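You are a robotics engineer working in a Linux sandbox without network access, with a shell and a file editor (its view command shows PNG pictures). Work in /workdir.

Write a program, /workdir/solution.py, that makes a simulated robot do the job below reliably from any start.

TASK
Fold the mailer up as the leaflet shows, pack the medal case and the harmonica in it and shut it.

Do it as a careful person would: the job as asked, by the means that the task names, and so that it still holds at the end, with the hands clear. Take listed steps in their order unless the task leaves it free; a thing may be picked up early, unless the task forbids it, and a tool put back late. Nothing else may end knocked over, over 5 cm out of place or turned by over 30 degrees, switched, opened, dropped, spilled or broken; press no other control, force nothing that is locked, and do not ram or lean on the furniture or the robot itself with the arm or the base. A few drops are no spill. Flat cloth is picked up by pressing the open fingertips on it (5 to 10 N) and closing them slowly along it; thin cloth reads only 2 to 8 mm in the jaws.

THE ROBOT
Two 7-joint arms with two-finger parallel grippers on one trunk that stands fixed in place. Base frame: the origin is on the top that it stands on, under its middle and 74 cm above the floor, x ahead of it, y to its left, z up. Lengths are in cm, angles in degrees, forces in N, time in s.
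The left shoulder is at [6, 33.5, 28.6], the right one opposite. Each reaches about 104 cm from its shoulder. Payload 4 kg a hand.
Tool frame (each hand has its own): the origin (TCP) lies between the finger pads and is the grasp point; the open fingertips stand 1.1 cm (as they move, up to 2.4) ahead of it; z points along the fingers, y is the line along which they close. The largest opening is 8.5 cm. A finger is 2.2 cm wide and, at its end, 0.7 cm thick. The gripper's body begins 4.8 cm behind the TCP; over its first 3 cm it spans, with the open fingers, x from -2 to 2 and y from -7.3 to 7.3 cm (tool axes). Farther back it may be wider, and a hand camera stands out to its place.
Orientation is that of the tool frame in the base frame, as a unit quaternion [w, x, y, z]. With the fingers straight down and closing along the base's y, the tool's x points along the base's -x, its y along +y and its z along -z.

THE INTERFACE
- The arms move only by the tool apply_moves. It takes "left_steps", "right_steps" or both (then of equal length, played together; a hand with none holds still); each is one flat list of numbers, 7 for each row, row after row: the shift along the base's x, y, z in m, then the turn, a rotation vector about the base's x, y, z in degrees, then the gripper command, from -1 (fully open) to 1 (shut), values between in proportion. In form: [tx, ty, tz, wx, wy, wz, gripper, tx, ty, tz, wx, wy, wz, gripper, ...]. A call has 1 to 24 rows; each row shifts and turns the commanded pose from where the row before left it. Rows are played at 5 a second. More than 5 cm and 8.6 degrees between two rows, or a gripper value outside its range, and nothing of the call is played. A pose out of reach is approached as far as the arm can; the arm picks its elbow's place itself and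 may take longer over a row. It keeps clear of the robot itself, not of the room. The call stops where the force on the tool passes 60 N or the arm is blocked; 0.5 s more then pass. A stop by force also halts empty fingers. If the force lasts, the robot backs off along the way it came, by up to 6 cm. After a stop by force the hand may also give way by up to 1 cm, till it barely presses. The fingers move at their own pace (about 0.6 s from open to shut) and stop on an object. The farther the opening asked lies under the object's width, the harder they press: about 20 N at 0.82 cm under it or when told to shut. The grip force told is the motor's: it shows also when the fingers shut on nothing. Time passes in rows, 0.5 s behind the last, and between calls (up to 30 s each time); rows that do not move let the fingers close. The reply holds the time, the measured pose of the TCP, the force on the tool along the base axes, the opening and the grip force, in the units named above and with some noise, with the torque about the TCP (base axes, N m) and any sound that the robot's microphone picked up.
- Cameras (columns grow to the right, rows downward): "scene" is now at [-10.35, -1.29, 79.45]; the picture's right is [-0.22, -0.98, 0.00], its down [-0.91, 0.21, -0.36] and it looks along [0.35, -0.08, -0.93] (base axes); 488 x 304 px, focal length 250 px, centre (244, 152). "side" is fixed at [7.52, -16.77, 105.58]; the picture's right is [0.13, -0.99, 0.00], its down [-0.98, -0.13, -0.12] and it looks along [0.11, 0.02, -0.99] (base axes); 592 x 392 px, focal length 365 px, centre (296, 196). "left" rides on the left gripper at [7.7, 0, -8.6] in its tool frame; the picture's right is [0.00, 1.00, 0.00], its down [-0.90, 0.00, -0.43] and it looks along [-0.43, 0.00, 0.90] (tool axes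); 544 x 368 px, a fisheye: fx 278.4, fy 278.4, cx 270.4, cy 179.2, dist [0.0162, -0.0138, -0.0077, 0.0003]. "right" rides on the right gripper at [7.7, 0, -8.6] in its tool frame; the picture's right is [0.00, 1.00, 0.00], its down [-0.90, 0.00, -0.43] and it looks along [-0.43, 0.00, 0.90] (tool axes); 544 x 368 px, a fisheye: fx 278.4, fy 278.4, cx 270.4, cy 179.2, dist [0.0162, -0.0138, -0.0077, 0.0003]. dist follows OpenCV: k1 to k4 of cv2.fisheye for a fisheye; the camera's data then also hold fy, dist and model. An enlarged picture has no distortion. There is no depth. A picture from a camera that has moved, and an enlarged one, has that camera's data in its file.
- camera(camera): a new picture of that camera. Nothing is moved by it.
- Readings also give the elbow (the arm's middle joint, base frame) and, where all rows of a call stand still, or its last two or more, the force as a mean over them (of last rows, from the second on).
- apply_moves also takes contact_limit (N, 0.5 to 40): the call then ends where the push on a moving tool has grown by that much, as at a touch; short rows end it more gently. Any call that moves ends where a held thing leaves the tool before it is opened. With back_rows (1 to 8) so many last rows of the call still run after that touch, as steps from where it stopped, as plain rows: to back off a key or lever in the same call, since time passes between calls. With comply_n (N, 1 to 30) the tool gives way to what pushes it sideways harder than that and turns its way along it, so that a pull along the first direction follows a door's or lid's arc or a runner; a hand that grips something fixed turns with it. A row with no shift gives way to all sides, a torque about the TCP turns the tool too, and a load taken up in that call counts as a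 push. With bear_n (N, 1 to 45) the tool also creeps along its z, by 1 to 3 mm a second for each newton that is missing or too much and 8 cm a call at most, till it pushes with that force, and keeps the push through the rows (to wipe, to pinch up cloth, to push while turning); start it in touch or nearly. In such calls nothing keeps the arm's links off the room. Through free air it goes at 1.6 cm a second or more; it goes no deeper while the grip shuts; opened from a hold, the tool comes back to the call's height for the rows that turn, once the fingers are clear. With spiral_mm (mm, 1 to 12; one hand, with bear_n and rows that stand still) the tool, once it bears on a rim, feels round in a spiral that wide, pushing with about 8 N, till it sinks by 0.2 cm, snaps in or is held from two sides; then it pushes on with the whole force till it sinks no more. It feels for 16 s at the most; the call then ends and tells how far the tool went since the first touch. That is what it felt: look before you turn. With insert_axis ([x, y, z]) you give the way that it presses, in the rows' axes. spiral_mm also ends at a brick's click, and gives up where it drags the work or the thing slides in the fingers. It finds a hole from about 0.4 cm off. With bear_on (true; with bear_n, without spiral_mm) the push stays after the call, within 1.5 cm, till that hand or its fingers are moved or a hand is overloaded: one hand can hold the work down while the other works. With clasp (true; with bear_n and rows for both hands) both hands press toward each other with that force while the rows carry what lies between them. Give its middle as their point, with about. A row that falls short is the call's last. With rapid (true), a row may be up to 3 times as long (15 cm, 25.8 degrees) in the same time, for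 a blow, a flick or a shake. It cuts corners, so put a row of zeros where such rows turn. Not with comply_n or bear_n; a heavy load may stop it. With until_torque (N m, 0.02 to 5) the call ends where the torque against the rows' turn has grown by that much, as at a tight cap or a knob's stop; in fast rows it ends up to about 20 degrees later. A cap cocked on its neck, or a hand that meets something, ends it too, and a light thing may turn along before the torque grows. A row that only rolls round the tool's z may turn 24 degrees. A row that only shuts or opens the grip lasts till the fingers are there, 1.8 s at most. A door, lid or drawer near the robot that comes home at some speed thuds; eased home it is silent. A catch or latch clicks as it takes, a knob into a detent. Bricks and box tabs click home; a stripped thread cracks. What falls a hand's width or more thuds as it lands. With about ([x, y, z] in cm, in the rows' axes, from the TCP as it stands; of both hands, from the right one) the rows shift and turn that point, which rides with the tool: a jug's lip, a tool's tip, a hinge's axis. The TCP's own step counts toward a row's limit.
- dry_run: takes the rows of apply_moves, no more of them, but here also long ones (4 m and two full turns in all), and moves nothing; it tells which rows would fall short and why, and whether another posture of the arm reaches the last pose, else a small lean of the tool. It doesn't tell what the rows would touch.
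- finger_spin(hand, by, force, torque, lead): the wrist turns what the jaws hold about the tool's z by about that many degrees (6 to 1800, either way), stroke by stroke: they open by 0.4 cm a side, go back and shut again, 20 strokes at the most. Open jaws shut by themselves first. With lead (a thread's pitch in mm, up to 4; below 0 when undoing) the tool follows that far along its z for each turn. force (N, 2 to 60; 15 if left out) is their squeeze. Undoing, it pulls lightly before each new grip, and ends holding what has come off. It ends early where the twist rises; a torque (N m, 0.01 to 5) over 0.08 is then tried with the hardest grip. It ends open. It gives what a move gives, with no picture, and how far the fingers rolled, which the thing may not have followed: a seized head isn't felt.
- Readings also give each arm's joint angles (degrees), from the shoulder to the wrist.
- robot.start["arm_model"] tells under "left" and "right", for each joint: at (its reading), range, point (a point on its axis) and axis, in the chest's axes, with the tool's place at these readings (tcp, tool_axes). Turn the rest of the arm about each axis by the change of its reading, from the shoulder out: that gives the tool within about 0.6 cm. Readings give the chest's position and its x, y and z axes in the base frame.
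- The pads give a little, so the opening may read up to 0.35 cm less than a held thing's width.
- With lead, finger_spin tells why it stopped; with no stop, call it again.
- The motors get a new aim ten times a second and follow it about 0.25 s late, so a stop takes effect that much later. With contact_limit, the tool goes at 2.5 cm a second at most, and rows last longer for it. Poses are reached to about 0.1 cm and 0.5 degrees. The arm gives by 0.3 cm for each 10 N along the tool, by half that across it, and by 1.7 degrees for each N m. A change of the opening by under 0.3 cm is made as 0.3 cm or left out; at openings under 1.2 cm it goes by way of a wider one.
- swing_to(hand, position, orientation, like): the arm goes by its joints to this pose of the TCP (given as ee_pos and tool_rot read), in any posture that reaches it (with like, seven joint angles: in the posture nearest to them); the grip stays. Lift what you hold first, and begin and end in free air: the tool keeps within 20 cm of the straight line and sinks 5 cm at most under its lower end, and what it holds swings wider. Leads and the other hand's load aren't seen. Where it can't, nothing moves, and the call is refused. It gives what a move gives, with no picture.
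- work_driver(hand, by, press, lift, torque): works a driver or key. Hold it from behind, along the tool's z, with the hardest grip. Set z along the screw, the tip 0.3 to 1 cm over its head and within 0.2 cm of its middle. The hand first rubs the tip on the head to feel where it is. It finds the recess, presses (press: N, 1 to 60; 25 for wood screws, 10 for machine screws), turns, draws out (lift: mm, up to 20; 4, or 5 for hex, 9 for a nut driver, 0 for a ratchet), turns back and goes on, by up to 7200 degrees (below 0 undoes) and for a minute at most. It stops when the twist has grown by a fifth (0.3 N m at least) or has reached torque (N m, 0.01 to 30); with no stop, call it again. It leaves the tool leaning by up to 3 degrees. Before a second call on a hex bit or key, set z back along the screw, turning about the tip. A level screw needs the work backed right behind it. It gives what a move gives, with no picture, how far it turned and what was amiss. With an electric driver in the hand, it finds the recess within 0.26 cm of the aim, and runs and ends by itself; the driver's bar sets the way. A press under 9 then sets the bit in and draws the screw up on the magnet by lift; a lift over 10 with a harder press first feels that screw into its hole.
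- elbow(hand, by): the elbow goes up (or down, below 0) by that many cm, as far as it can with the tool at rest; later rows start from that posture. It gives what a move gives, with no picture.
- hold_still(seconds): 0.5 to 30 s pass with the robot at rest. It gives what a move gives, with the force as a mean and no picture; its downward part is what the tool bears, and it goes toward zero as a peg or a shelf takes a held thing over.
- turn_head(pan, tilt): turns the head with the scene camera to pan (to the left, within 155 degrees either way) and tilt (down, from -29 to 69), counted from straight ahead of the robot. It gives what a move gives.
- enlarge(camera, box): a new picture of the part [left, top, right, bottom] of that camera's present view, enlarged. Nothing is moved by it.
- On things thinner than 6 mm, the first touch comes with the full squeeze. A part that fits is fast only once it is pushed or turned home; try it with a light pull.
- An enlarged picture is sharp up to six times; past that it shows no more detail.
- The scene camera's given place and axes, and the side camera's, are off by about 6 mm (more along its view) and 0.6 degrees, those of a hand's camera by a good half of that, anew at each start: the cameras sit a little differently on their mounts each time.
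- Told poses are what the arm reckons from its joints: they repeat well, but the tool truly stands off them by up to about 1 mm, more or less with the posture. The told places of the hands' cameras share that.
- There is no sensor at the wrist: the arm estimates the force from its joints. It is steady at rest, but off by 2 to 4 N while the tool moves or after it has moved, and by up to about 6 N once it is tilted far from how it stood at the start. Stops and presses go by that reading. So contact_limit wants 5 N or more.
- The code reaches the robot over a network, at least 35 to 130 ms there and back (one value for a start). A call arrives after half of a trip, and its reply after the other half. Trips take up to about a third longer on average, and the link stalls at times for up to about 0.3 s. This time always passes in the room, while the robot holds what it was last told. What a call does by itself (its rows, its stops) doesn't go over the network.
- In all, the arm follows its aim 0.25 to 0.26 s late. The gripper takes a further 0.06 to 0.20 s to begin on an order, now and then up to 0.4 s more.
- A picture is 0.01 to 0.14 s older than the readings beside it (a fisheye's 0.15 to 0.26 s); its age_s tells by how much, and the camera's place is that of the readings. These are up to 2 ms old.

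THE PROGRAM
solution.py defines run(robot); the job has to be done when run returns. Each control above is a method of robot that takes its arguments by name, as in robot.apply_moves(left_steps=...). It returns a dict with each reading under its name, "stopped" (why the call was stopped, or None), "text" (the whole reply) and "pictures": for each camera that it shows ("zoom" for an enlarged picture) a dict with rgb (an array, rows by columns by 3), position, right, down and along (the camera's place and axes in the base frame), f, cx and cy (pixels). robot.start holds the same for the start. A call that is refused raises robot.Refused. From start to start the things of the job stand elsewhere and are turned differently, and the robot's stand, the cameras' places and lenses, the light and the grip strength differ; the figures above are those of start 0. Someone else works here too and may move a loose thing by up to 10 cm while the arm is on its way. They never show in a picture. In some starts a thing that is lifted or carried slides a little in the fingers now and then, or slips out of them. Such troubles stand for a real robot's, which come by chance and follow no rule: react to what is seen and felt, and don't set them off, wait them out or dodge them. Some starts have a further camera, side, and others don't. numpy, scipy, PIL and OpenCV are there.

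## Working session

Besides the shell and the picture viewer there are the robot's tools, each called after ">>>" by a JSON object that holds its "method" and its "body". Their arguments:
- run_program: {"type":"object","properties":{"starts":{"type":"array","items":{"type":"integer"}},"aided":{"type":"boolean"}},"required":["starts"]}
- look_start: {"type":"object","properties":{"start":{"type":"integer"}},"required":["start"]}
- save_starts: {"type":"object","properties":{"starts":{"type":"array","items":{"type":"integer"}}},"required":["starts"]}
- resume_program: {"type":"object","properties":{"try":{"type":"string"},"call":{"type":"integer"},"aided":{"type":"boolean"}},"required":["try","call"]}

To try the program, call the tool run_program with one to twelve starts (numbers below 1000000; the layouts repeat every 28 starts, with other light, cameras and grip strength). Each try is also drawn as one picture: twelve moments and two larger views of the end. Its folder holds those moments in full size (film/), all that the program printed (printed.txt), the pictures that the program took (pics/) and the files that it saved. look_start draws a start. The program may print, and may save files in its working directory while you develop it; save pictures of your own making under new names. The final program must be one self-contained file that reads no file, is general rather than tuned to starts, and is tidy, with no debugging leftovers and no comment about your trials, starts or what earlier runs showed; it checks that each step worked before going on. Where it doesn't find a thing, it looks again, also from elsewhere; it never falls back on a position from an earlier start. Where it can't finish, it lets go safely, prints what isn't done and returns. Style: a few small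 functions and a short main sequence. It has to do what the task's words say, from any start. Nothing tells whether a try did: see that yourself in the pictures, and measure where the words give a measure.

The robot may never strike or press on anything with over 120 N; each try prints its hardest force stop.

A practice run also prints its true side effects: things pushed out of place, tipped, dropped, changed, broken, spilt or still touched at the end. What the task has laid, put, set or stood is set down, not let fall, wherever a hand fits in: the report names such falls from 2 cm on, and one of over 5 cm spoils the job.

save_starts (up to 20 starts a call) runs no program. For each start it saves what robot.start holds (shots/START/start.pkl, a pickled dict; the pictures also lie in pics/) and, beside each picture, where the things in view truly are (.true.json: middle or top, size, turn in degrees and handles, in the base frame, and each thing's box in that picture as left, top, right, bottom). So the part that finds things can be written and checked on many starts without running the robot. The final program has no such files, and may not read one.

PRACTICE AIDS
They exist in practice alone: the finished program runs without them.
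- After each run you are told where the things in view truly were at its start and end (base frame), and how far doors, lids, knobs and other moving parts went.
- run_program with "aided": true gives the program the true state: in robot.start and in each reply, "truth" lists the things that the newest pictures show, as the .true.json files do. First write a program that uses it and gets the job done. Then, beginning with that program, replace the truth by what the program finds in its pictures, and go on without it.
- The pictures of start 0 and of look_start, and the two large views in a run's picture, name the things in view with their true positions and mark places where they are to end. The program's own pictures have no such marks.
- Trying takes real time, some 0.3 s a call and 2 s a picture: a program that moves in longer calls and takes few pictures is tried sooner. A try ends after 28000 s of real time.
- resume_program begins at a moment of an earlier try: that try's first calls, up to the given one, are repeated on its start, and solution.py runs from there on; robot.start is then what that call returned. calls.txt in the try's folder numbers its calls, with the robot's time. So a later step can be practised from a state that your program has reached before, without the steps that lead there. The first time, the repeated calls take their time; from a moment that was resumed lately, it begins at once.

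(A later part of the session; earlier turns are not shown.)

View /workdir/v/side0.png

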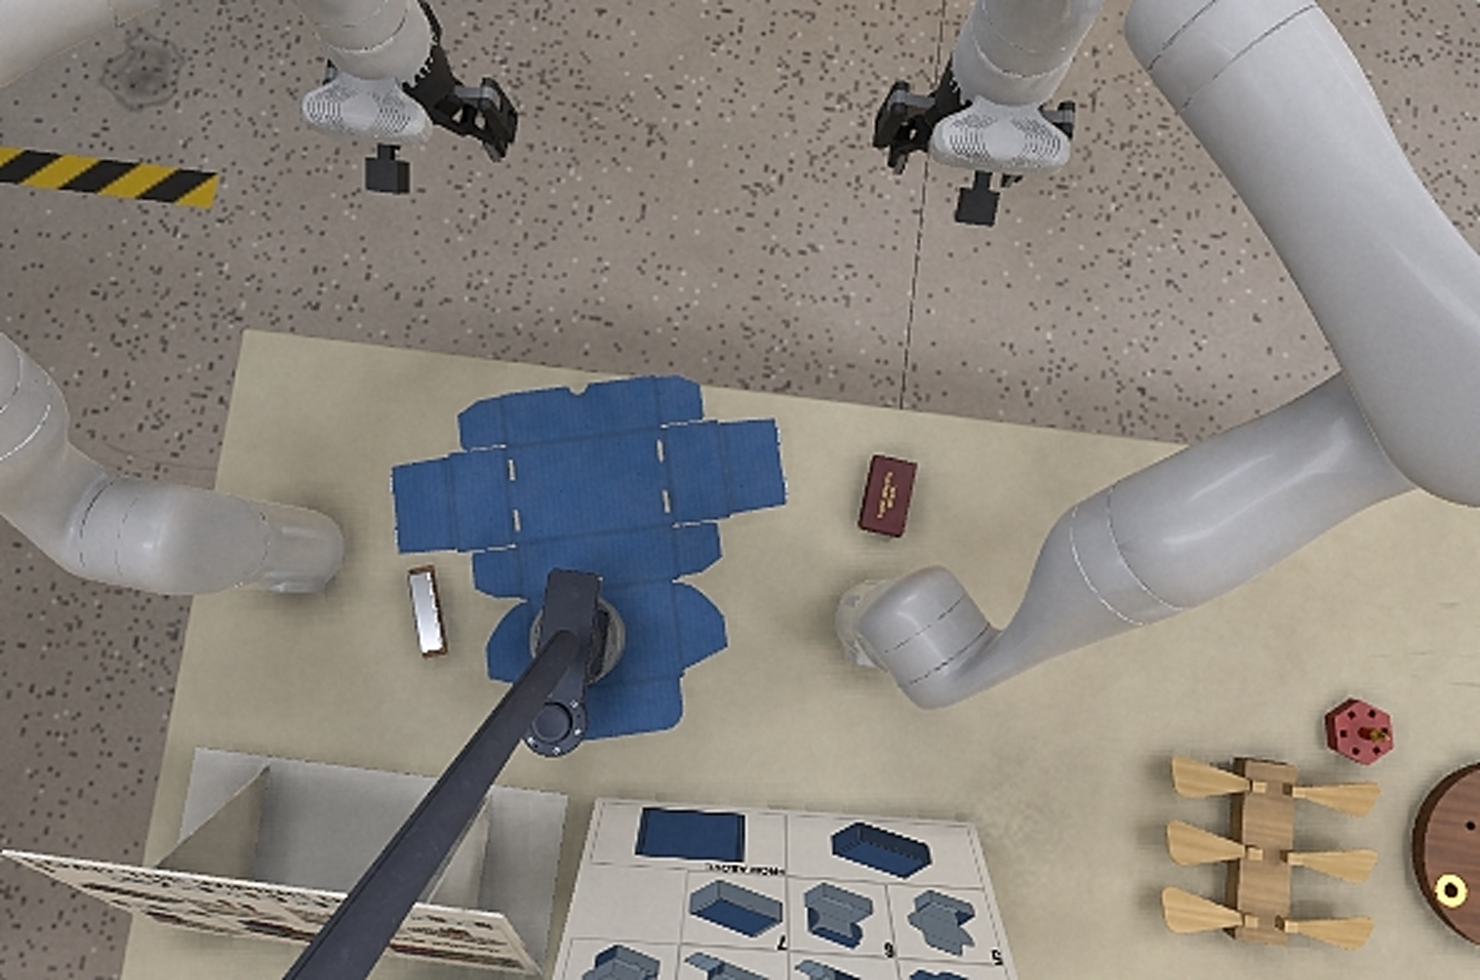

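View /workdir/v/sc0.png

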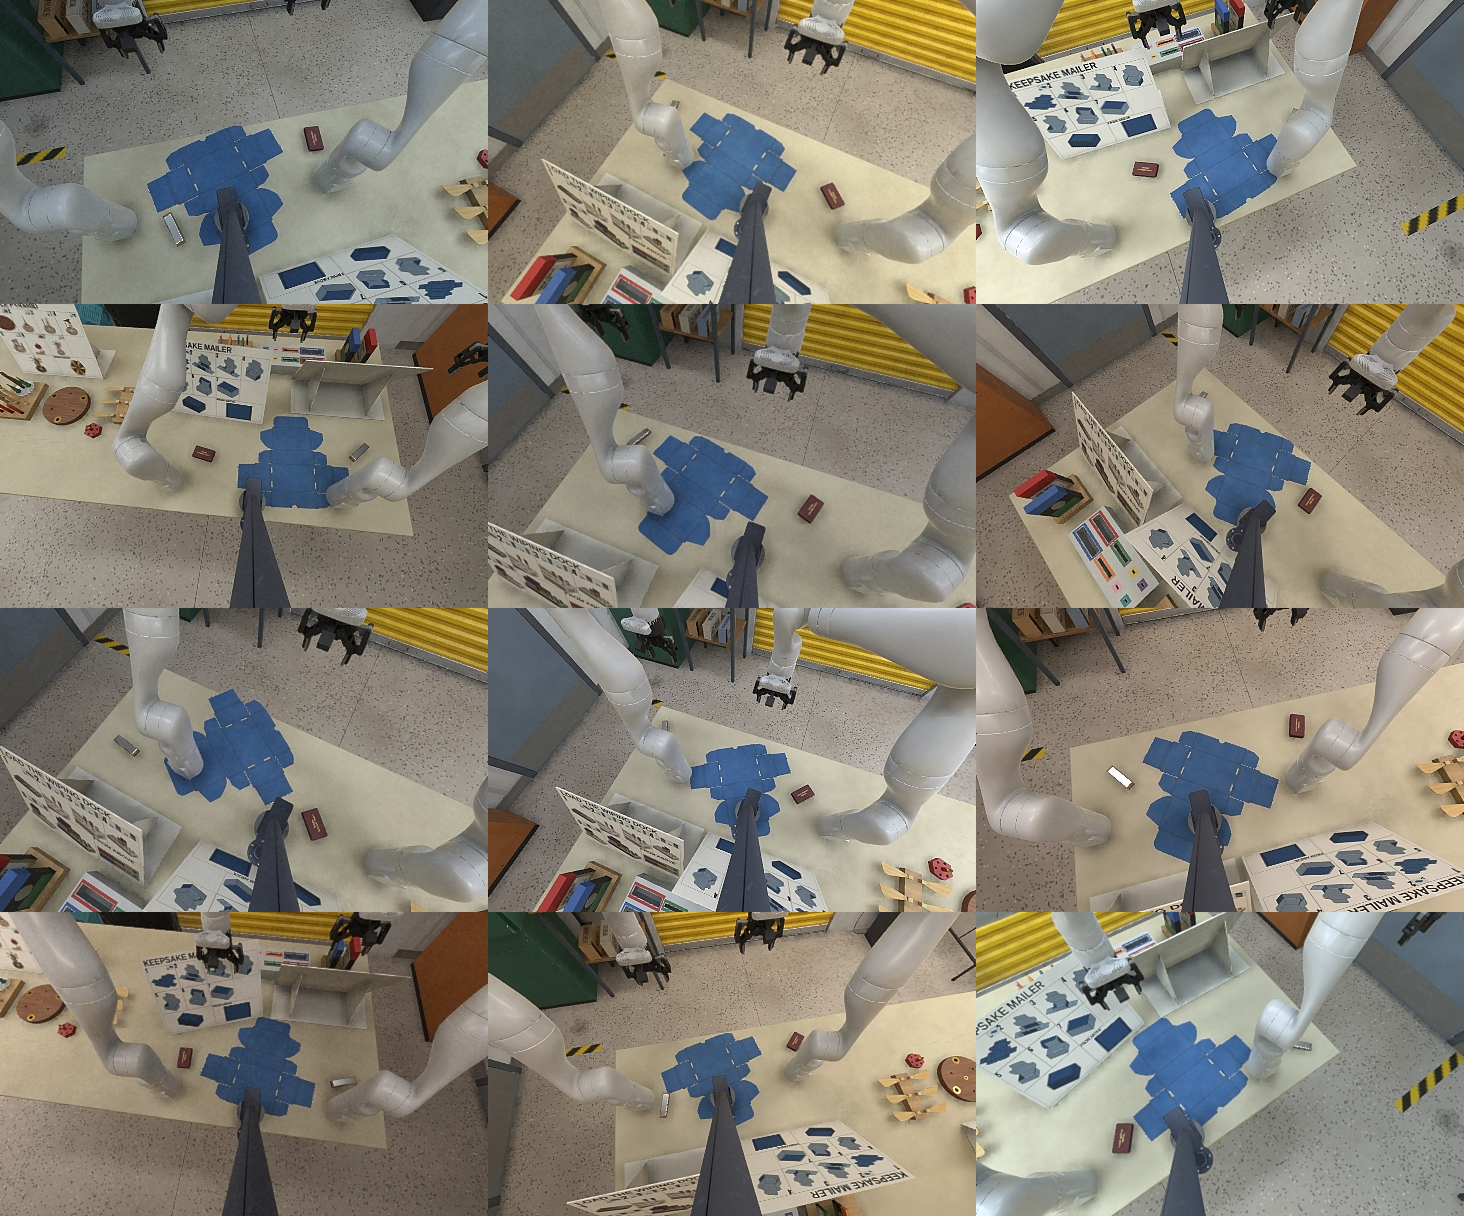

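View /workdir/v/sc12.png

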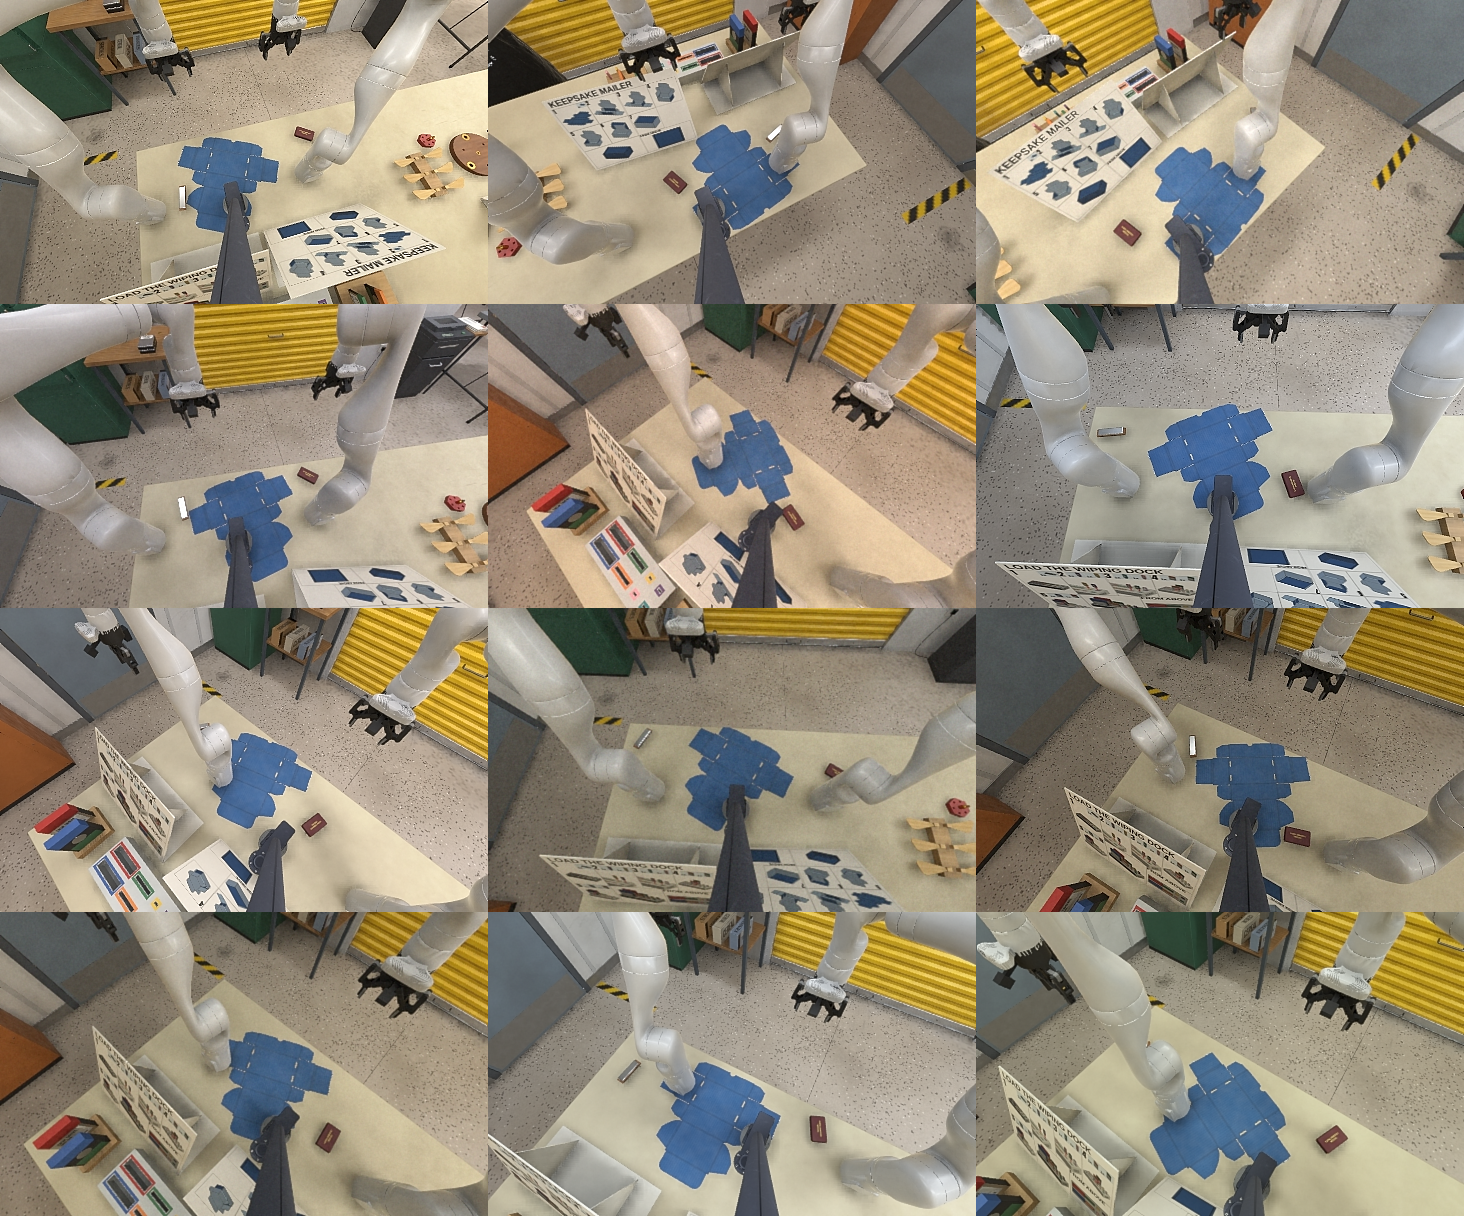

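```bash
cd /workdir; python3 -c "
import json,glob
names=set()
for i in range(28):
    T={}
    for f in glob.glob(f'shots/{i}/pics/*.true.json'):
        for t in json.load(open(f))['things']: T[t['name']]=t
    names|=set(T)
    g=lambda n: (T[n]['centre'][:2],T[n]['yaw'],T[n]['size']) if n in T else None
    print(i,g('mailer'),g('medal case'),g('harmonica'), T['mailer front wall']['centre'] if 'mailer front wall' in T else None)
    if i==3: T3=T
print(names)
for t in T3.values(): print(t)
"
```

```text
0 ([17.3, 1.6], 104.0, [18.6, 11.3, 0.3]) ([20.3, -32.7], -5.0, [8.8, 5.2, 1.9]) ([0.8, 17.5], 19.0, [10.2, 2.7, 1.9]) [25.8, 3.8, 0.2]
1 ([19.0, 13.7], 81.0, [18.6, 11.3, 0.3]) ([16.7, -23.8], 47.0, [8.8, 5.2, 1.9]) ([21.8, 47.4], 9.0, [10.2, 2.7, 1.9]) [27.6, 12.3, 0.2]
2 ([10.0, -15.2], -81.0, [18.6, 11.3, 0.3]) ([23.0, 13.0], 61.0, [8.8, 5.2, 1.9]) ([20.6, -46.7], -51.0, [10.2, 2.7, 1.9]) None
3 ([11.8, -15.7], -87.0, [18.6, 11.3, 0.3]) ([18.3, 22.0], 78.0, [8.8, 5.2, 1.9]) ([25.2, -42.7], -44.0, [10.2, 2.7, 1.9]) None
4 ([20.7, 21.8], 75.0, [18.6, 11.3, 0.3]) ([20.5, -15.5], 160.0, [8.8, 5.2, 1.9]) ([25.4, 52.5], -23.0, [10.2, 2.7, 1.9]) [29.1, 19.6, 0.2]
5 ([20.1, 17.4], 117.0, [18.6, 11.3, 0.3]) ([21.8, -9.5], 7.0, [8.8, 5.2, 1.9]) ([20.6, 52.8], -167.0, [10.2, 2.7, 1.9]) [28.0, 21.3, 0.2]
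6 ([22.7, 19.9], 55.0, [18.6, 11.3, 0.3]) ([7.3, -11.1], -136.0, [8.8, 5.2, 1.9]) ([1.6, 55.7], -98.0, [10.2, 2.7, 1.9]) [29.8, 14.8, 0.2]
7 ([16.1, 9.1], 120.0, [18.6, 11.3, 0.3]) ([15.1, -19.7], -43.0, [8.8, 5.2, 1.9]) ([23.0, 50.6], -155.0, [10.2, 2.7, 1.9]) [23.8, 13.4, 0.2]
8 ([15.8, -5.2], 56.0, [18.6, 11.3, 0.3]) ([24.4, -39.1], -22.0, [8.8, 5.2, 1.9]) ([20.5, 23.6], 38.0, [10.2, 2.7, 1.9]) [23.0, -10.2, 0.2]
9 ([13.6, -1.1], -99.0, [18.6, 11.3, 0.3]) ([18.5, 29.3], 4.0, [8.8, 5.2, 1.9]) ([16.6, -34.7], -72.0, [10.2, 2.7, 1.9]) None
10 ([16.3, 2.0], 103.0, [18.6, 11.3, 0.3]) ([19.6, -37.5], -43.0, [8.8, 5.2, 1.9]) ([1.7, 24.1], 167.0, [10.2, 2.7, 1.9]) [24.8, 4.0, 0.2]
11 ([13.1, -11.4], -83.0, [18.6, 11.3, 0.3]) ([10.9, 16.7], -35.0, [8.8, 5.2, 1.9]) ([4.9, -48.4], 44.0, [10.2, 2.7, 1.9]) None
12 ([18.6, -1.0], 65.0, [18.6, 11.3, 0.3]) ([23.7, -39.5], -126.0, [8.8, 5.2, 1.9]) ([8.6, 21.0], 173.0, [10.2, 2.7, 1.9]) [26.6, -4.7, 0.2]
13 ([3.0, -16.8], -81.0, [18.6, 11.3, 0.3]) ([16.2, 8.4], 24.0, [8.8, 5.2, 1.9]) ([17.9, -37.8], -71.0, [10.2, 2.7, 1.9]) None
14 ([2.1, -15.8], -85.0, [18.6, 11.3, 0.3]) ([16.5, 14.1], -167.0, [8.8, 5.2, 1.9]) ([19.5, -53.4], 141.0, [10.2, 2.7, 1.9]) None
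15 ([15.7, -3.5], 103.0, [18.6, 11.3, 0.3]) ([23.2, -35.7], -132.0, [8.8, 5.2, 1.9]) ([17.1, 21.4], 11.0, [10.2, 2.7, 1.9]) [24.3, -1.6, 0.2]
16 ([21.9, 20.8], 65.0, [18.6, 11.3, 0.3]) ([10.3, -7.2], 75.0, [8.8, 5.2, 1.9]) ([18.3, 50.1], -7.0, [10.2, 2.7, 1.9]) [29.8, 17.1, 0.2]
17 ([22.7, 4.8], 115.0, [18.6, 11.3, 0.3]) ([7.6, -23.4], 16.0, [8.8, 5.2, 1.9]) ([24.6, 41.1], -83.0, [10.2, 2.7, 1.9]) [30.7, 8.5, 0.2]
18 ([22.6, 25.7], 109.0, [18.6, 11.3, 0.3]) ([16.4, -7.2], 168.0, [8.8, 5.2, 1.9]) ([15.7, 59.1], 148.0, [10.2, 2.7, 1.9]) [30.9, 28.6, 0.2]
19 ([20.2, -0.4], 63.0, [18.6, 11.3, 0.3]) ([16.4, -39.7], -122.0, [8.8, 5.2, 1.9]) ([28.0, 41.8], 156.0, [10.2, 2.7, 1.9]) [28.0, -4.4, 0.2]
20 ([20.8, 5.3], 119.0, [18.6, 11.3, 0.3]) ([5.0, -18.7], -76.0, [8.8, 5.2, 1.9]) ([19.0, 31.7], 33.0, [10.2, 2.7, 1.9]) [28.5, 9.5, 0.2]
21 ([18.4, 16.4], 114.0, [18.6, 11.3, 0.3]) ([10.8, -14.5], 7.0, [8.8, 5.2, 1.9]) ([18.1, 51.4], -85.0, [10.2, 2.7, 1.9]) [26.4, 20.0, 0.2]
22 ([6.1, 17.5], 92.0, [18.6, 11.3, 0.3]) ([13.5, -17.8], -157.0, [8.8, 5.2, 1.9]) ([-0.3, 53.5], -5.0, [10.2, 2.7, 1.9]) [14.9, 17.8, 0.2]
23 ([17.3, 16.9], 68.0, [18.6, 11.3, 0.3]) ([25.4, -13.8], -23.0, [8.8, 5.2, 1.9]) ([16.0, 61.2], 127.0, [10.2, 2.7, 1.9]) [25.5, 13.7, 0.2]
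24 ([20.0, 18.9], 67.0, [18.6, 11.3, 0.3]) ([28.9, -12.0], -60.0, [8.8, 5.2, 1.9]) ([15.6, 59.2], -40.0, [10.2, 2.7, 1.9]) [28.1, 15.5, 0.2]
25 ([15.8, 3.4], 110.0, [18.6, 11.3, 0.3]) ([23.8, -27.5], -83.0, [8.8, 5.2, 1.9]) ([14.6, 33.5], -76.0, [10.2, 2.7, 1.9]) [24.0, 6.4, 0.2]
26 ([16.8, -6.1], 63.0, [18.6, 11.3, 0.3]) ([19.4, -50.4], 2.0, [8.8, 5.2, 1.9]) ([16.5, 26.9], 38.0, [10.2, 2.7, 1.9]) [24.6, -10.0, 0.2]
27 ([20.1, 16.1], 103.0, [18.6, 11.3, 0.3]) ([4.1, -17.8], 107.0, [8.8, 5.2, 1.9]) ([28.9, 53.2], 93.0, [10.2, 2.7, 1.9]) [28.7, 18.0, 0.2]
{'mailer left back ear', 'vane holder', 'laptop drive', 'desktop drive', 'medal case', 'mailer right back ear', 'dock leaflet', 'fan vane', 'mailer left front ear', 'mailer right lid wing', 'mailer lid', 'stick holder', 'mailer left lid wing', 'mailer leaflet', 'memory stick', 'mailer inside', 'mailer right outer wall', 'harmonica', 'mailer tuck flap', 'drive holder', 'mailer front wall', 'mailer right front ear', 'wiping dock', 'mailer left outer wall', 'mailer right inner wall', 'mailer', 'mailer left wall top', 'mailer back wall', 'mailer right wall top', 'mailer left inner wall'}
{'name': 'mailer', 'centre': [11.8, -15.7, 0.2], 'size': [18.6, 11.3, 0.3], 'yaw': -87.0, 'tilt': 0, 'foot_top_z': [0.0, 0.3], 'box': [142, -131, 278, -104]}
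{'name': 'medal case', 'centre': [18.3, 22.0, 1.0], 'size': [8.8, 5.2, 1.9], 'yaw': 78.0, 'tilt': 0, 'foot_top_z': [0.0, 1.9], 'box': [420, -104, 502, -43]}
{'name': 'mailer inside', 'top': [12.2, -15.7, 0.3], 'size': [14.2, 8.6], 'yaw': -87.0}
{'name': 'harmonica', 'centre': [25.2, -42.7, 1.0], 'size': [10.2, 2.7, 1.9], 'yaw': -44.0, 'tilt': 0, 'foot_top_z': [0.0, 1.9], 'box': [20, -73, 80, 2]}
{'name': 'wiping dock', 'centre': [71.0, -13.0, 3.1], 'size': [32.0, 14.0, 6.2], 'yaw': 90.0, 'tilt': 0, 'foot_top_z': [0.0, 6.2], 'box': [115, 183, 346, 277]}
{'name': 'mailer tuck flap', 'centre': [37.5, -14.2, 0.2], 'handles': [[39.5, -14.1, 0.2]], 'moves': 'turns', 'axis': [0.06, -1.0, 0.0], 'pivot': [34.7, -14.4, 0.2], 'now': -0.0, 'shut_open': [90.0, 0.0], 'box': [147, -33, 275, 23]}
{'name': 'laptop drive', 'centre': [71.0, 17.0, 6.0], 'size': [7.0, 1.0, 10.0], 'yaw': 180.0, 'tilt': 0, 'foot_top_z': [1.0, 11.0], 'box': [406, 208, 450, 280]}
{'name': 'mailer leaflet', 'centre': [46.0, 18.8, 13.3], 'size': [42.0, 19.3, 26.5], 'yaw': -94.0, 'tilt': 0, 'foot_top_z': [0.0, 26.5], 'box': [296, -28, 581, 192]}
{'name': 'dock leaflet', 'centre': [51.9, -35.0, 13.3], 'size': [42.0, 19.3, 26.5], 'yaw': 90.0, 'tilt': 0, 'foot_top_z': [0.0, 26.5], 'box': [-40, 25, 226, 173]}
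{'name': 'mailer left lid wing', 'centre': [28.6, -4.2, 0.2], 'handles': [[29.6, -1.9, 0.2]], 'moves': 'turns', 'axis': [1.0, 0.06, 0.0], 'pivot': [28.5, -6.5, 0.2], 'now': 0.0, 'shut_open': [90.0, 0.0], 'box': [272, -98, 322, -36]}
{'name': 'mailer lid', 'centre': [29.2, -14.7, 0.2], 'moves': 'turns', 'axis': [0.06, -1.0, 0.0], 'pivot': [23.7, -15.0, 0.2], 'now': -0.0, 'shut_open': [90.0, 0.0], 'box': [126, -99, 279, -9]}
{'name': 'memory stick', 'centre': [80.0, 14.0, 4.6], 'size': [1.9, 0.9, 5.6], 'yaw': 0.0, 'tilt': 0, 'foot_top_z': [1.8, 7.4]}
{'name': 'stick holder', 'centre': [74.0, 16.0, 1.5], 'size': [18.0, 17.0, 3.0], 'yaw': 90.0, 'tilt': 0, 'foot_top_z': [0.0, 3.0], 'box': [345, 189, 463, 283]}
{'name': 'mailer right lid wing', 'centre': [29.9, -25.2, 0.2], 'handles': [[31.1, -27.4, 0.2]], 'moves': 'turns', 'axis': [-1.0, -0.06, 0.0], 'pivot': [29.5, -22.9, 0.2], 'now': 0.0, 'shut_open': [90.0, 0.0], 'box': [105, -83, 172, -8]}
```

```bash
cd /workdir; cat > solution.py <<'EOF'
import numpy as np
def proj(p, X):
    d=np.array(X)-p['position']
    return p['cx']+p['f']*d@p['right']/(d@p['along']), p['cy']+p['f']*d@p['down']/(d@p['along'])
def run(robot):
    print(robot.start.get('truth'))
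    r=robot.turn_head(pan=15,tilt=50)
    print(r['text'], list(r['pictures']))
    r=robot.camera(camera='scene')
    p=r['pictures']['scene']
    u,v=proj(p,[46,18.8,13.3])
    print(u,v)
    r=robot.enlarge(camera='scene',box=[int(u-80),int(v-55),int(u+80),int(v+55)])
    print(r['text'])
    for du in(-35,35):
        for dv in (-22,22):
            robot.enlarge(camera='scene',box=[int(u+du-42),int(v+dv-28),int(u+du+42),int(v+dv+28)])
    r=robot.turn_head(pan=-30,tilt=69)
    p=robot.camera(camera='scene')['pictures']['scene']
    u,v=proj(p,[16,-15,0])
    robot.enlarge(camera='scene',box=[int(u-100),int(v-70),int(u+100),int(v+70)])
EOF
```

```text
(no output)
```

>>> {"method": "run_program", "body": {"starts": [9], "aided": true}}

```text
start 9: the program ran to its end; ended at 4 s after 10 calls; force stops 0; side effects: none; picture: runs/003_start9/film.png
truly, at the start (base frame, cm): mailer middle [13.6, -1.1, 0.2], turned -99.0 degrees; medal case middle [18.5, 29.3, 1.0], turned 4.0 degrees; mailer inside top [14.0, -1.2, 0.3], turned -99.0 degrees; harmonica middle [16.6, -34.7, 1.0], turned -72.0 degrees; mailer leaflet middle [44.5, 22.6, 13.3], turned -70.0 degrees; dock leaflet middle [51.9, -25.0, 13.3], turned 90.0 degrees; mailer left lid wing middle [32.5, 6.4, 0.2], turned to 0.0 degrees (shut 90.0, open 0.0); mailer left back ear middle [24.0, 8.8, 0.2], turned to 0.0 degrees (shut 90.0, open 0.0); mailer tuck flap middle [39.0, -5.3, 0.2], turned to -0.0 degrees (shut 90.0, open 0.0); laptop drive middle [71.0, 21.0, 6.0], turned 0.0 degrees; mailer lid middle [30.8, -4.0, 0.2], turned to -0.0 degrees (shut 90.0, open 0.0); desktop drive middle [74.0, -29.0, 8.4], turned 0.0 degrees; laptop drive middle [71.0, 27.0, 6.0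], turned 180.0 degrees; desktop drive middle [74.0, -36.0, 8.4], turned 180.0 degrees; mailer left inner wall middle [16.7, 18.0, 0.2], turned to 0.0 degrees (shut 90.0, open 0.0); mailer left wall top middle [16.1, 14.6, 0.2], turned to 0.0 degrees (shut 90.0, open 0.0)
truly, at the end (base frame, cm): mailer middle [13.6, -1.1, 0.2], turned -99.0 degrees; medal case middle [18.5, 29.3, 1.0], turned 4.0 degrees; mailer inside top [14.0, -1.2, 0.3], turned -99.0 degrees; harmonica middle [16.6, -34.7, 1.0], turned -72.0 degrees; mailer leaflet middle [44.5, 22.6, 13.3], turned -70.0 degrees; dock leaflet middle [51.9, -25.0, 13.3], turned 90.0 degrees; mailer left lid wing middle [32.5, 6.4, 0.2], turned to 0.0 degrees (shut 90.0, open 0.0); mailer left back ear middle [24.0, 8.8, 0.2], turned to 0.0 degrees (shut 90.0, open 0.0); mailer tuck flap middle [39.0, -5.3, 0.2], turned to -0.0 degrees (shut 90.0, open 0.0); laptop drive middle [71.0, 21.0, 6.0], turned 0.0 degrees; mailer lid middle [30.8, -4.0, 0.2], turned to -0.0 degrees (shut 90.0, open 0.0); desktop drive middle [74.0, -29.0, 8.4], turned 0.0 degrees; laptop drive middle [71.0, 27.0, 6.0], turned 180.0 degrees; mailer left inner wall middle [16.7, 18.0, 0.2], turned to 0.0 degrees (shut 90.0, open 0.0); desktop drive middle [74.0, -36.0, 8.4], turned 180.0 degrees; mailer left wall top middle [16.1, 14.6, 0.2], turned to 0.0 degrees (shut 90.0, open 0.0)
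truly, parts that move: mailer left lid wing turns from 90 (shut) to 0 (open) degrees: 0 at the start, 0 to 0 on the way, 0 at the end; mailer left back ear turns from 90 (shut) to 0 (open) degrees: 0 at the start, 0 to 0 on the way, 0 at the end; mailer tuck flap turns from 90 (shut) to 0 (open) degrees: -0 at the start, -0 to -0 on the way, -0 at the end; mailer lid turns from 90 (shut) to 0 (open) degrees: -0 at the start, -0 to -0 on the way, -0 at the end; mailer left inner wall turns from 90 (shut) to 0 (open) degrees: 0 at the start, 0 to 0 on the way, 0 at the end; mailer left wall top turns from 90 (shut) to 0 (open) degrees: 0 at the start, 0 to 0 on the way, 0 at the end
 {'name': 'mailer left lid wing', 'centre': [32.5, 6.4, 0.2], 'handles': [[34.0, 8.5, 0.2]], 'moves': 'turns', 'axis': [0.99, -0.16, 0.0], 'pivot': [31.9, 4.2, 0.2], 'now': 0.0, 'shut_open': [90.0, 0.0]}, {'name': 'mailer left back ear', 'centre': [24.0, 8.8, 0.2], 'handles': [[23.9, 10.8, 0.2]], 'moves': 'turns', 'axis': [0.99, -0.16, 0.0], 'pivot': [23.8, 6.3, 0.2], 'now': 0.0, 'shut_open': [90.0, 0.0]}, {'name': 'mailer tuck flap', 'centre': [39.0, -5.3, 0.2], 'handles': [[40.9, -5.6, 0.2]], 'moves': 'turns', 'axis': [-0.16, -0.99, 0.0], 'pivot': [36.2, -4.8, 0.2], 'now': -0.0, 'shut_open': [90.0, 0.0]}, {'name': 'laptop drive', 'centre': [71.0, 21.0, 6.0], 'size': [7.0, 1.0, 10.0], 'yaw': 0.0, 'tilt': 0, 'foot_top_z': [1.0, 11.0]}, {'name': 'mailer lid', 'centre': [30.8, -4.0, 0.2], 'moves': 'turns', 'axis': [-0.16, -0.99, 0.0], 'pivot': [25.4, -3.1, 0.2], 'now': -0.0, 'shut_open': [90.0, 0.0]}, {'name': 'desktop drive', 'centre': [74.0, -29.0, 8.4], 'size': [10.2, 2.6, 14.7], 'yaw': 0.0, 'tilt': 0, 'foot_top_z': [1.0, 15.7]}, {'name': 'laptop drive', 'centre': [71.0, 27.0, 6.0], 'size': [7.0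, 1.0, 10.0], 'yaw': 180.0, 'tilt': 0, 'foot_top_z': [1.0, 11.0]}, {'name': 'desktop drive', 'centre': [74.0, -36.0, 8.4], 'size': [10.2, 2.6, 14.7], 'yaw': 180.0, 'tilt': 0, 'foot_top_z': [1.0, 15.7]}, {'name': 'mailer left inner wall', 'centre': [16.7, 18.0, 0.2], 'handles': [[17.1, 20.3, 0.2]], 'moves': 'turns', 'axis': [0.99, -0.16, 0.0], 'pivot': [16.2, 15.0, 0.2], 'now': 0.0, 'shut_open': [90.0, 0.0]}, {'name': 'mailer left wall top', 'centre': [16.1, 14.6, 0.2], 'moves': 'turns', 'axis': [0.99, -0.16, 0.0], 'pivot': [16.1, 14.3, 0.2], 'now': 0.0, 'shut_open': [90.0, 0.0]}]
t: 1.3
left_ee_pos: [43.25, 15.62, 25.38]
left_tool_rot: [0.0, 0.0, 1.0, 0.0]
left_wrist_force: [0.0, 0.0, 0.0]
left_ft_torque: [0.0, -0.01, 0.0]
left_finger_gap: 8.51
left_gripper_force: 0.1
left_joint angles: [-2.8, 21.3, -38.2, 95.5, 14.0, 68.0, 141.3]
left_elbow: [20.9, 34.41, 67.9]
right_ee_pos: [48.88, -23.77, 32.18]
right_tool_rot: [0.0, 0.001, 1.0, 0.0]
right_wrist_force: [-0.1, -0.1, 0.1]
right_ft_torque: [-0.01, -0.01, 0.0]
right_finger_gap: 8.51
right_gripper_force: 0.0
right_joint angles: [-27.5, 31.5, -67.4, 80.8, 29.0, 86.4, 141.5]
right_elbow: [24.59, -43.7, 64.8]
chest position: [0.0, 0.01, 28.59]
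chest axes: [[1.0, 0.0, 0.0], [0.0, 1.0, 0.0], [0.0, 0.0, 1.0]]
head pan, tilt: [14.9, 50.0] []
238.7990059686267 153.36211780935514
2.76 times; it has an f, cx and cy of its own
```

```bash
cd /workdir; ls -R runs/003_start9; cat runs/003_start9/calls.txt; head -c 600 runs/003_start9/printed.txt
```

```text
runs/003_start9:
calls.txt
film
film.png
pics
printed.txt
solution.py

runs/003_start9/film:
00_0s.png
01_0s.png
02_1s.png
03_1s.png
04_1s.png
05_1s.png
06_4s.png
07_4s.png
08_4s.png
09_4s.png
10_4s.png
11_4s.png

runs/003_start9/pics:
000_left.json
000_left.png
000_right.json
000_right.png
000_scene.json
000_scene.png
000_side.json
000_side.png
002_scene.json
002_scene.png
003_zoom.json
003_zoom.png
004_zoom.json
004_zoom.png
005_zoom.json
005_zoom.png
006_zoom.json
006_zoom.png
007_zoom.json
007_zoom.png
009_scene.json
009_scene.png
010_zoom.json
010_zoom.png
1 1.3 s turn_head
2 1.5 s camera
3 1.6 s enlarge
4 1.8 s enlarge
5 1.9 s enlarge
6 2.1 s enlarge
7 2.2 s enlarge
8 3.9 s turn_head
9 4.0 s camera
10 4.2 s enlarge
[{'name': 'mailer', 'centre': [13.6, -1.1, 0.2], 'size': [18.6, 11.3, 0.3], 'yaw': -99.0, 'tilt': 0, 'foot_top_z': [0.0, 0.3]}, {'name': 'medal case', 'centre': [18.5, 29.3, 1.0], 'size': [8.8, 5.2, 1.9], 'yaw': 4.0, 'tilt': 0, 'foot_top_z': [0.0, 1.9]}, {'name': 'mailer inside', 'top': [14.0, -1.2, 0.3], 'size': [14.2, 8.6], 'yaw': -99.0}, {'name': 'harmonica', 'centre': [16.6, -34.7, 1.0], 'size': [10.2, 2.7, 1.9], 'yaw': -72.0, 'tilt': 0, 'foot_top_z': [0.0, 1.9]}, {'name': 'mailer leaflet', 'centre': [44.5, 22.6, 13.3], 'size': [42.0, 19.3, 26.5], 'yaw': -70.0, 'tilt': 0, 'foot_top_z': [0.
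```

View /workdir/runs/003_start9/pics/003_zoom.png

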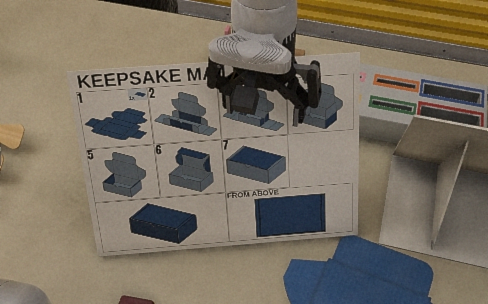

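View /workdir/runs/003_start9/film.png

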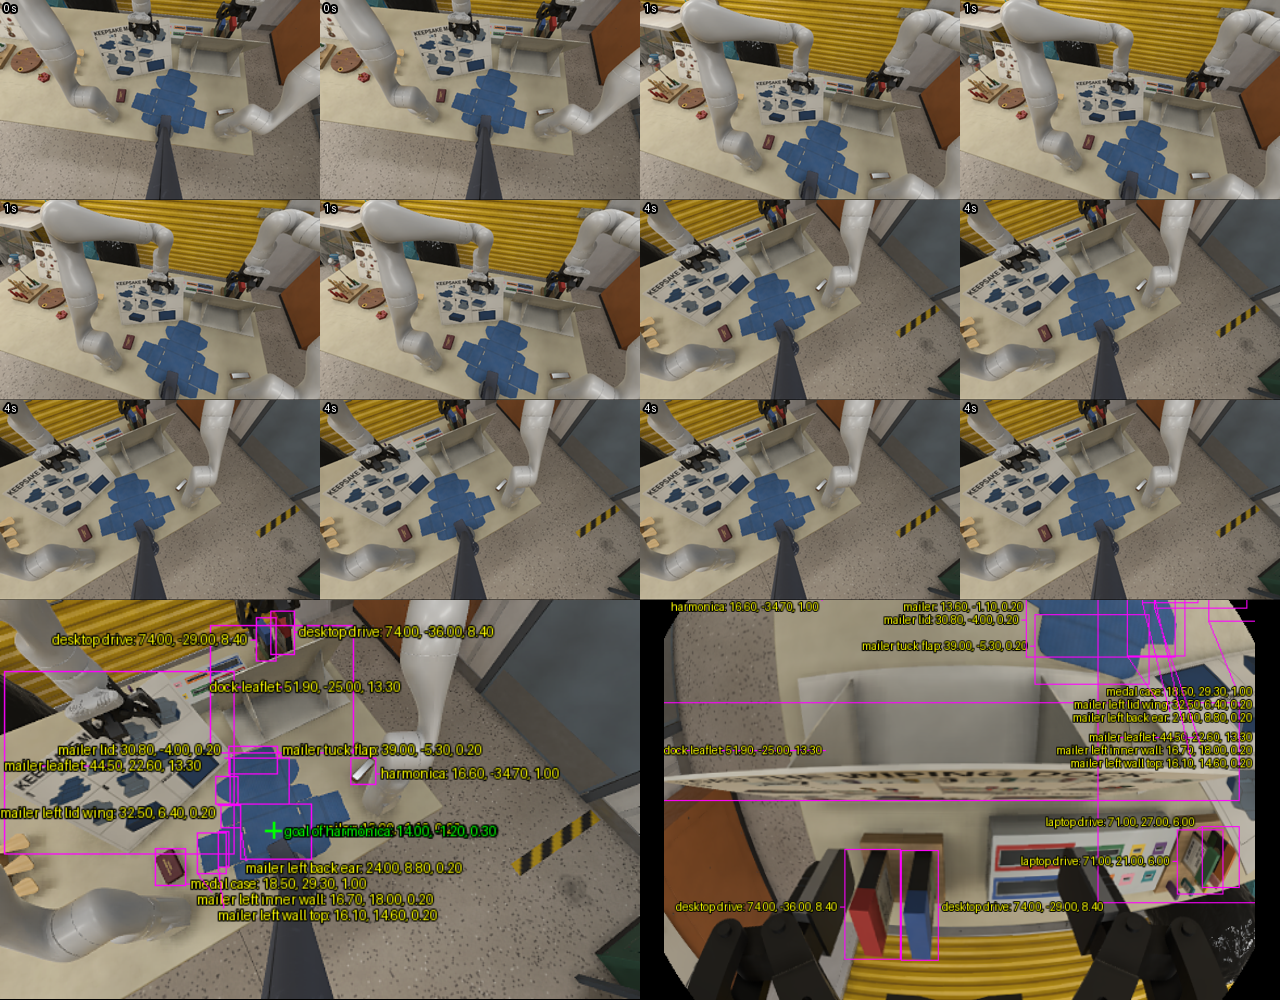

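View /workdir/runs/003_start9/pics/010_zoom.png

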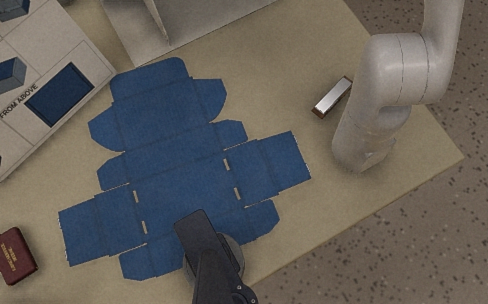

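```bash
cd /workdir; cat > solution.py <<'EOF'
import numpy as np
from scipy.spatial.transform import Rotation as Rot
def proj(p, X):
    d=np.array(X)-p['position']
    return p['cx']+p['f']*d@p['right']/(d@p['along']), p['cy']+p['f']*d@p['down']/(d@p['along'])
def R_of(q): return Rot.from_quat([q[1],q[2],q[3],q[0]])
def run(robot):
    st=[robot.start]
    def go(h,pos,R=None,g=-1):
        p=np.array(st[0][h+'_ee_pos']); R0=R_of(st[0][h+'_tool_rot'])
        d=np.array(pos)-p; w=((R if R is not None else R0)*R0.inv()).as_rotvec(degrees=True)
        n=int(max(np.linalg.norm(d)/4,np.linalg.norm(w)/8))+1
        row=list(d/n/100)+list(w/n)+[g]
        while n>0:
            k=min(n,24); n-=k
            st[0]=robot.apply_moves(**{h+'_steps':[float(x) for x in row*k]})
            print(st[0]['text'],list(st[0]['pictures']))
    go('left',[43,15,40]); go('left',[43,60,40])
    r=robot.turn_head(pan=15,tilt=50)
    p=robot.camera(camera='scene')['pictures']['scene']
    u,v=proj(p,[44.5,22.6,13.3])
    r=robot.enlarge(camera='scene',box=[int(u-60),int(v-40),int(u+60),int(v+40)])
    for du in(-25,25):
        for dv in (-16,12):
            robot.enlarge(camera='scene',box=[int(u+du-32),int(v+dv-20),int(u+du+32),int(v+dv+20)])
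    D=R_of([0,0,1,0])
    go('right',[48,-23,38])
    go('right',[40,0,38],Rot.from_euler('y',60,degrees=True)*D)
    robot.camera(camera='right')
    go('right',[32,0,25],Rot.from_euler('y',70,degrees=True)*D)
    robot.camera(camera='right')
    robot.camera(camera='side')
EOF
```

```text
(no output)
```

>>> {"method": "run_program", "body": {"starts": [9]}}

```text
start 9: the program ran to its end; ended at 13 s after 15 calls; force stops 0; side effects: none; picture: runs/004_start9/film.png
truly, at the start (base frame, cm): mailer middle [13.6, -1.1, 0.2], turned -99.0 degrees; medal case middle [18.5, 29.3, 1.0], turned 4.0 degrees; mailer inside top [14.0, -1.2, 0.3], turned -99.0 degrees; harmonica middle [16.6, -34.7, 1.0], turned -72.0 degrees; mailer leaflet middle [44.5, 22.6, 13.3], turned -70.0 degrees; dock leaflet middle [51.9, -25.0, 13.3], turned 90.0 degrees; mailer left lid wing middle [32.5, 6.4, 0.2], turned to 0.0 degrees (shut 90.0, open 0.0); mailer left back ear middle [24.0, 8.8, 0.2], turned to 0.0 degrees (shut 90.0, open 0.0); mailer tuck flap middle [39.0, -5.3, 0.2], turned to -0.0 degrees (shut 90.0, open 0.0); laptop drive middle [71.0, 21.0, 6.0], turned 0.0 degrees; mailer lid middle [30.8, -4.0, 0.2], turned to -0.0 degrees (shut 90.0, open 0.0); desktop drive middle [74.0, -29.0, 8.4], turned 0.0 degrees; laptop drive middle [71.0, 27.0, 6.0], turned 180.0 degrees; desktop drive middle [74.0, -36.0, 8.4], turned 180.0 degrees; mailer left inner wall middle [16.7, 18.0, 0.2], turned to 0.0 degrees (shut 90.0, open 0.0); mailer left wall top middle [16.1, 14.6, 0.2], turned to 0.0 degrees (shut 90.0, open 0.0)
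truly, at the end (base frame, cm): mailer middle [13.6, -1.1, 0.2], turned -99.0 degrees; medal case middle [18.5, 29.3, 1.0], turned 4.0 degrees; mailer inside top [14.0, -1.2, 0.3], turned -99.0 degrees; harmonica middle [16.6, -34.7, 1.0], turned -72.0 degrees; dock leaflet middle [51.9, -25.0, 13.3], turned 90.0 degrees; fan vane middle [45.5, 66.3, 3.0], turned -90.0 degrees; fan vane middle [38.5, 66.3, 3.0], turned -90.0 degrees; mailer tuck flap middle [39.0, -5.3, 0.2], turned to -0.0 degrees (shut 90.0, open 0.0); fan vane middle [31.5, 66.3, 3.0], turned -90.0 degrees; mailer right lid wing middle [29.1, -14.3, 0.2], turned to 0.0 degrees (shut 90.0, open 0.0); mailer lid middle [30.8, -4.0, 0.2], turned to -0.0 degrees (shut 90.0, open 0.0); vane holder middle [38.5, 72.5, 1.3], turned -90.0 degrees; fan vane middle [45.5, 78.7, 3.0], turned 90.0 degrees; fan vane middle [38.5, 78.7, 3.0], turned 90.0 degrees; fan vane middle [31.5, 78.7, 3.0], turned 90.0 degrees; mailer left lid wing middle [32.5, 6.4, 0.2], turned to 0.0 degrees (shut 90.0, open 0.0)
truly, parts that move: mailer left lid wing turns from 90 (shut) to 0 (open) degrees: 0 at the start, 0 to 0 on the way, 0 at the end; mailer left back ear turns from 90 (shut) to 0 (open) degrees: 0 at the start, 0 to 0 on the way, 0 at the end; mailer tuck flap turns from 90 (shut) to 0 (open) degrees: -0 at the start, -0 to -0 on the way, -0 at the end; mailer lid turns from 90 (shut) to 0 (open) degrees: -0 at the start, -0 to -0 on the way, -0 at the end; mailer left inner wall turns from 90 (shut) to 0 (open) degrees: 0 at the start, 0 to 0 on the way, 0 at the end; mailer left wall top turns from 90 (shut) to 0 (open) degrees: 0 at the start, 0 to 0 on the way, 0 at the end; mailer right lid wing turns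 from 90 (shut) to 0 (open) degrees: 0 at the start, 0 to 0 on the way, 0 at the end; mailer right back ear turns from 90 (shut) to 0 (open) degrees: 0 at the start, 0 to 0 on the way, 0 at the end
r_gap: 8.51
left_gripper_force: 0.0
left_joint angles: [-70.8, 47.9, -100.3, 63.1, 53.7, 115.0, 175.4]
left_elbow: [14.9, 62.5, 57.2]
right_ee_pos: [47.95, -23.01, 38.02]
right_tool_rot: [0.001, 0.0, 1.0, 0.0]
right_wrist_force: [0.8, 0.0, -0.7]
right_ft_torque: [0.11, 0.11, 0.15]
right_finger_gap: 8.51
right_gripper_force: 0.1
right_joint angles: [-25.7, 28.8, -68.3, 72.5, 26.7, 95.3, 142.8]
right_elbow: [23.4, -42.4, 65.8]
right joints allow a turn about the tool's z of: [340.0, -50.0]
chest position: [0.0, 0.01, 28.59]
chest axes: [[1.0, 0.0, 0.0], [0.0, 1.0, 0.0], [0.0, 0.0, 1.0]]
head pan, tilt: [15.1, 50.1] []
t: 11.6
left_ee_pos: [43.1, 59.83, 40.02]
left_tool_rot: [0.0, 0.0, 1.0, 0.0]
left_wrist_force: [1.9, 0.3, 1.0]
left_ft_torque: [0.16, 0.35, -0.08]
left_finger_gap: 8.51
left_gripper_force: 0.1
left_joint angles: [-70.8, 47.9, -100.3, 63.1, 53.7, 115.0, 175.4]
left_elbow: [14.9, 62.5, 57.2]
right_ee_pos: [44.64, -13.4, 38.08]
right_tool_rot: [-0.214, 0.002, 0.977, 0.003]
right_wrist_force: [1.3, -1.1, -0.1]
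right_ft_torque: [0.08, 0.12, 0.01]
right_finger_gap: 8.51
right_gripper_force: 0.0
right_joint angles: [9.0, 36.9, -27.7, 49.5, 2.4, 117.5, 145.8]
right_elbow: [30.8, -29.72, 62.41]
right hand out of reach, approached as far as the arm can: row 4 (row 4: joint 6 at its end (1 is at the shoulder); short by 2.1 cm and 5.0 degrees)
right joints allow a turn about the tool's z of: [330.0, -30.0]
chest position: [0.0, 0.01, 28.59]
chest axes: [[1.0, 0.0, 0.0], [0.0, 1.0, 0.0], [0.0, 0.0, 1.0]]
head pan, tilt: [15.1, 50.1] []
t: 12.7
left_ee_pos: [43.1, 59.83, 40.02]
left_tool_rot: [0.0, 0.0, 1.0, 0.0]
left_wrist_force: [1.9, 0.6, 0.8]
left_ft_torque: [0.13, 0.31, -0.08]
left_finger_gap: 8.51
left_gripper_force: 0.1
left_joint angles: [-70.8, 47.9, -100.3, 63.1, 53.7, 114.9, 175.4]
left_elbow: [14.9, 62.5, 57.2]
right_ee_pos: [44.02, -12.74, 37.34]
right_tool_rot: [-0.231, 0.003, 0.973, 0.006]
right_wrist_force: [1.6, -1.1, 0.4]
right_ft_torque: [0.2, 0.14, 0.13]
right_finger_gap: 8.51
right_gripper_force: 0.1
right_joint angles: [7.9, 38.3, -31.3, 50.4, 2.7, 117.3, 143.4]
right_elbow: [31.59, -30.12, 61.79]
right hand out of reach, approached as far as the arm can: row 1 (row 1: joint 6 at its end (1 is at the shoulder); short by 2.6 cm and 5.0 degrees)
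right joints allow a turn about the tool's z of: [330.0, -30.0]
chest position: [0.0, 0.01, 28.59]
chest axes: [[1.0, 0.0, 0.0], [0.0, 1.0, 0.0], [0.0, 0.0, 1.0]]
head pan, tilt: [15.1, 50.1] []
```

```bash
cd /workdir; ls runs/004_start9/pics; python3 -c "
import cv2,glob,numpy as np
f=sorted(glob.glob('runs/004_start9/pics/*zoom.png'))
a=[cv2.resize(cv2.imread(x),(732,456),interpolation=cv2.INTER_CUBIC) for x in f]
cv2.imwrite('v/a.png',np.vstack([np.hstack([a[1],a[3]]),np.hstack([a[2],a[4]])]))
"
```

```text
000_left.json
000_left.png
000_right.json
000_right.png
000_scene.json
000_scene.png
000_side.json
000_side.png
005_scene.json
005_scene.png
006_zoom.json
006_zoom.png
007_zoom.json
007_zoom.png
008_zoom.json
008_zoom.png
009_zoom.json
009_zoom.png
010_zoom.json
010_zoom.png
013_right.json
013_right.png
016_right.json
016_right.png
017_side.json
017_side.png
```

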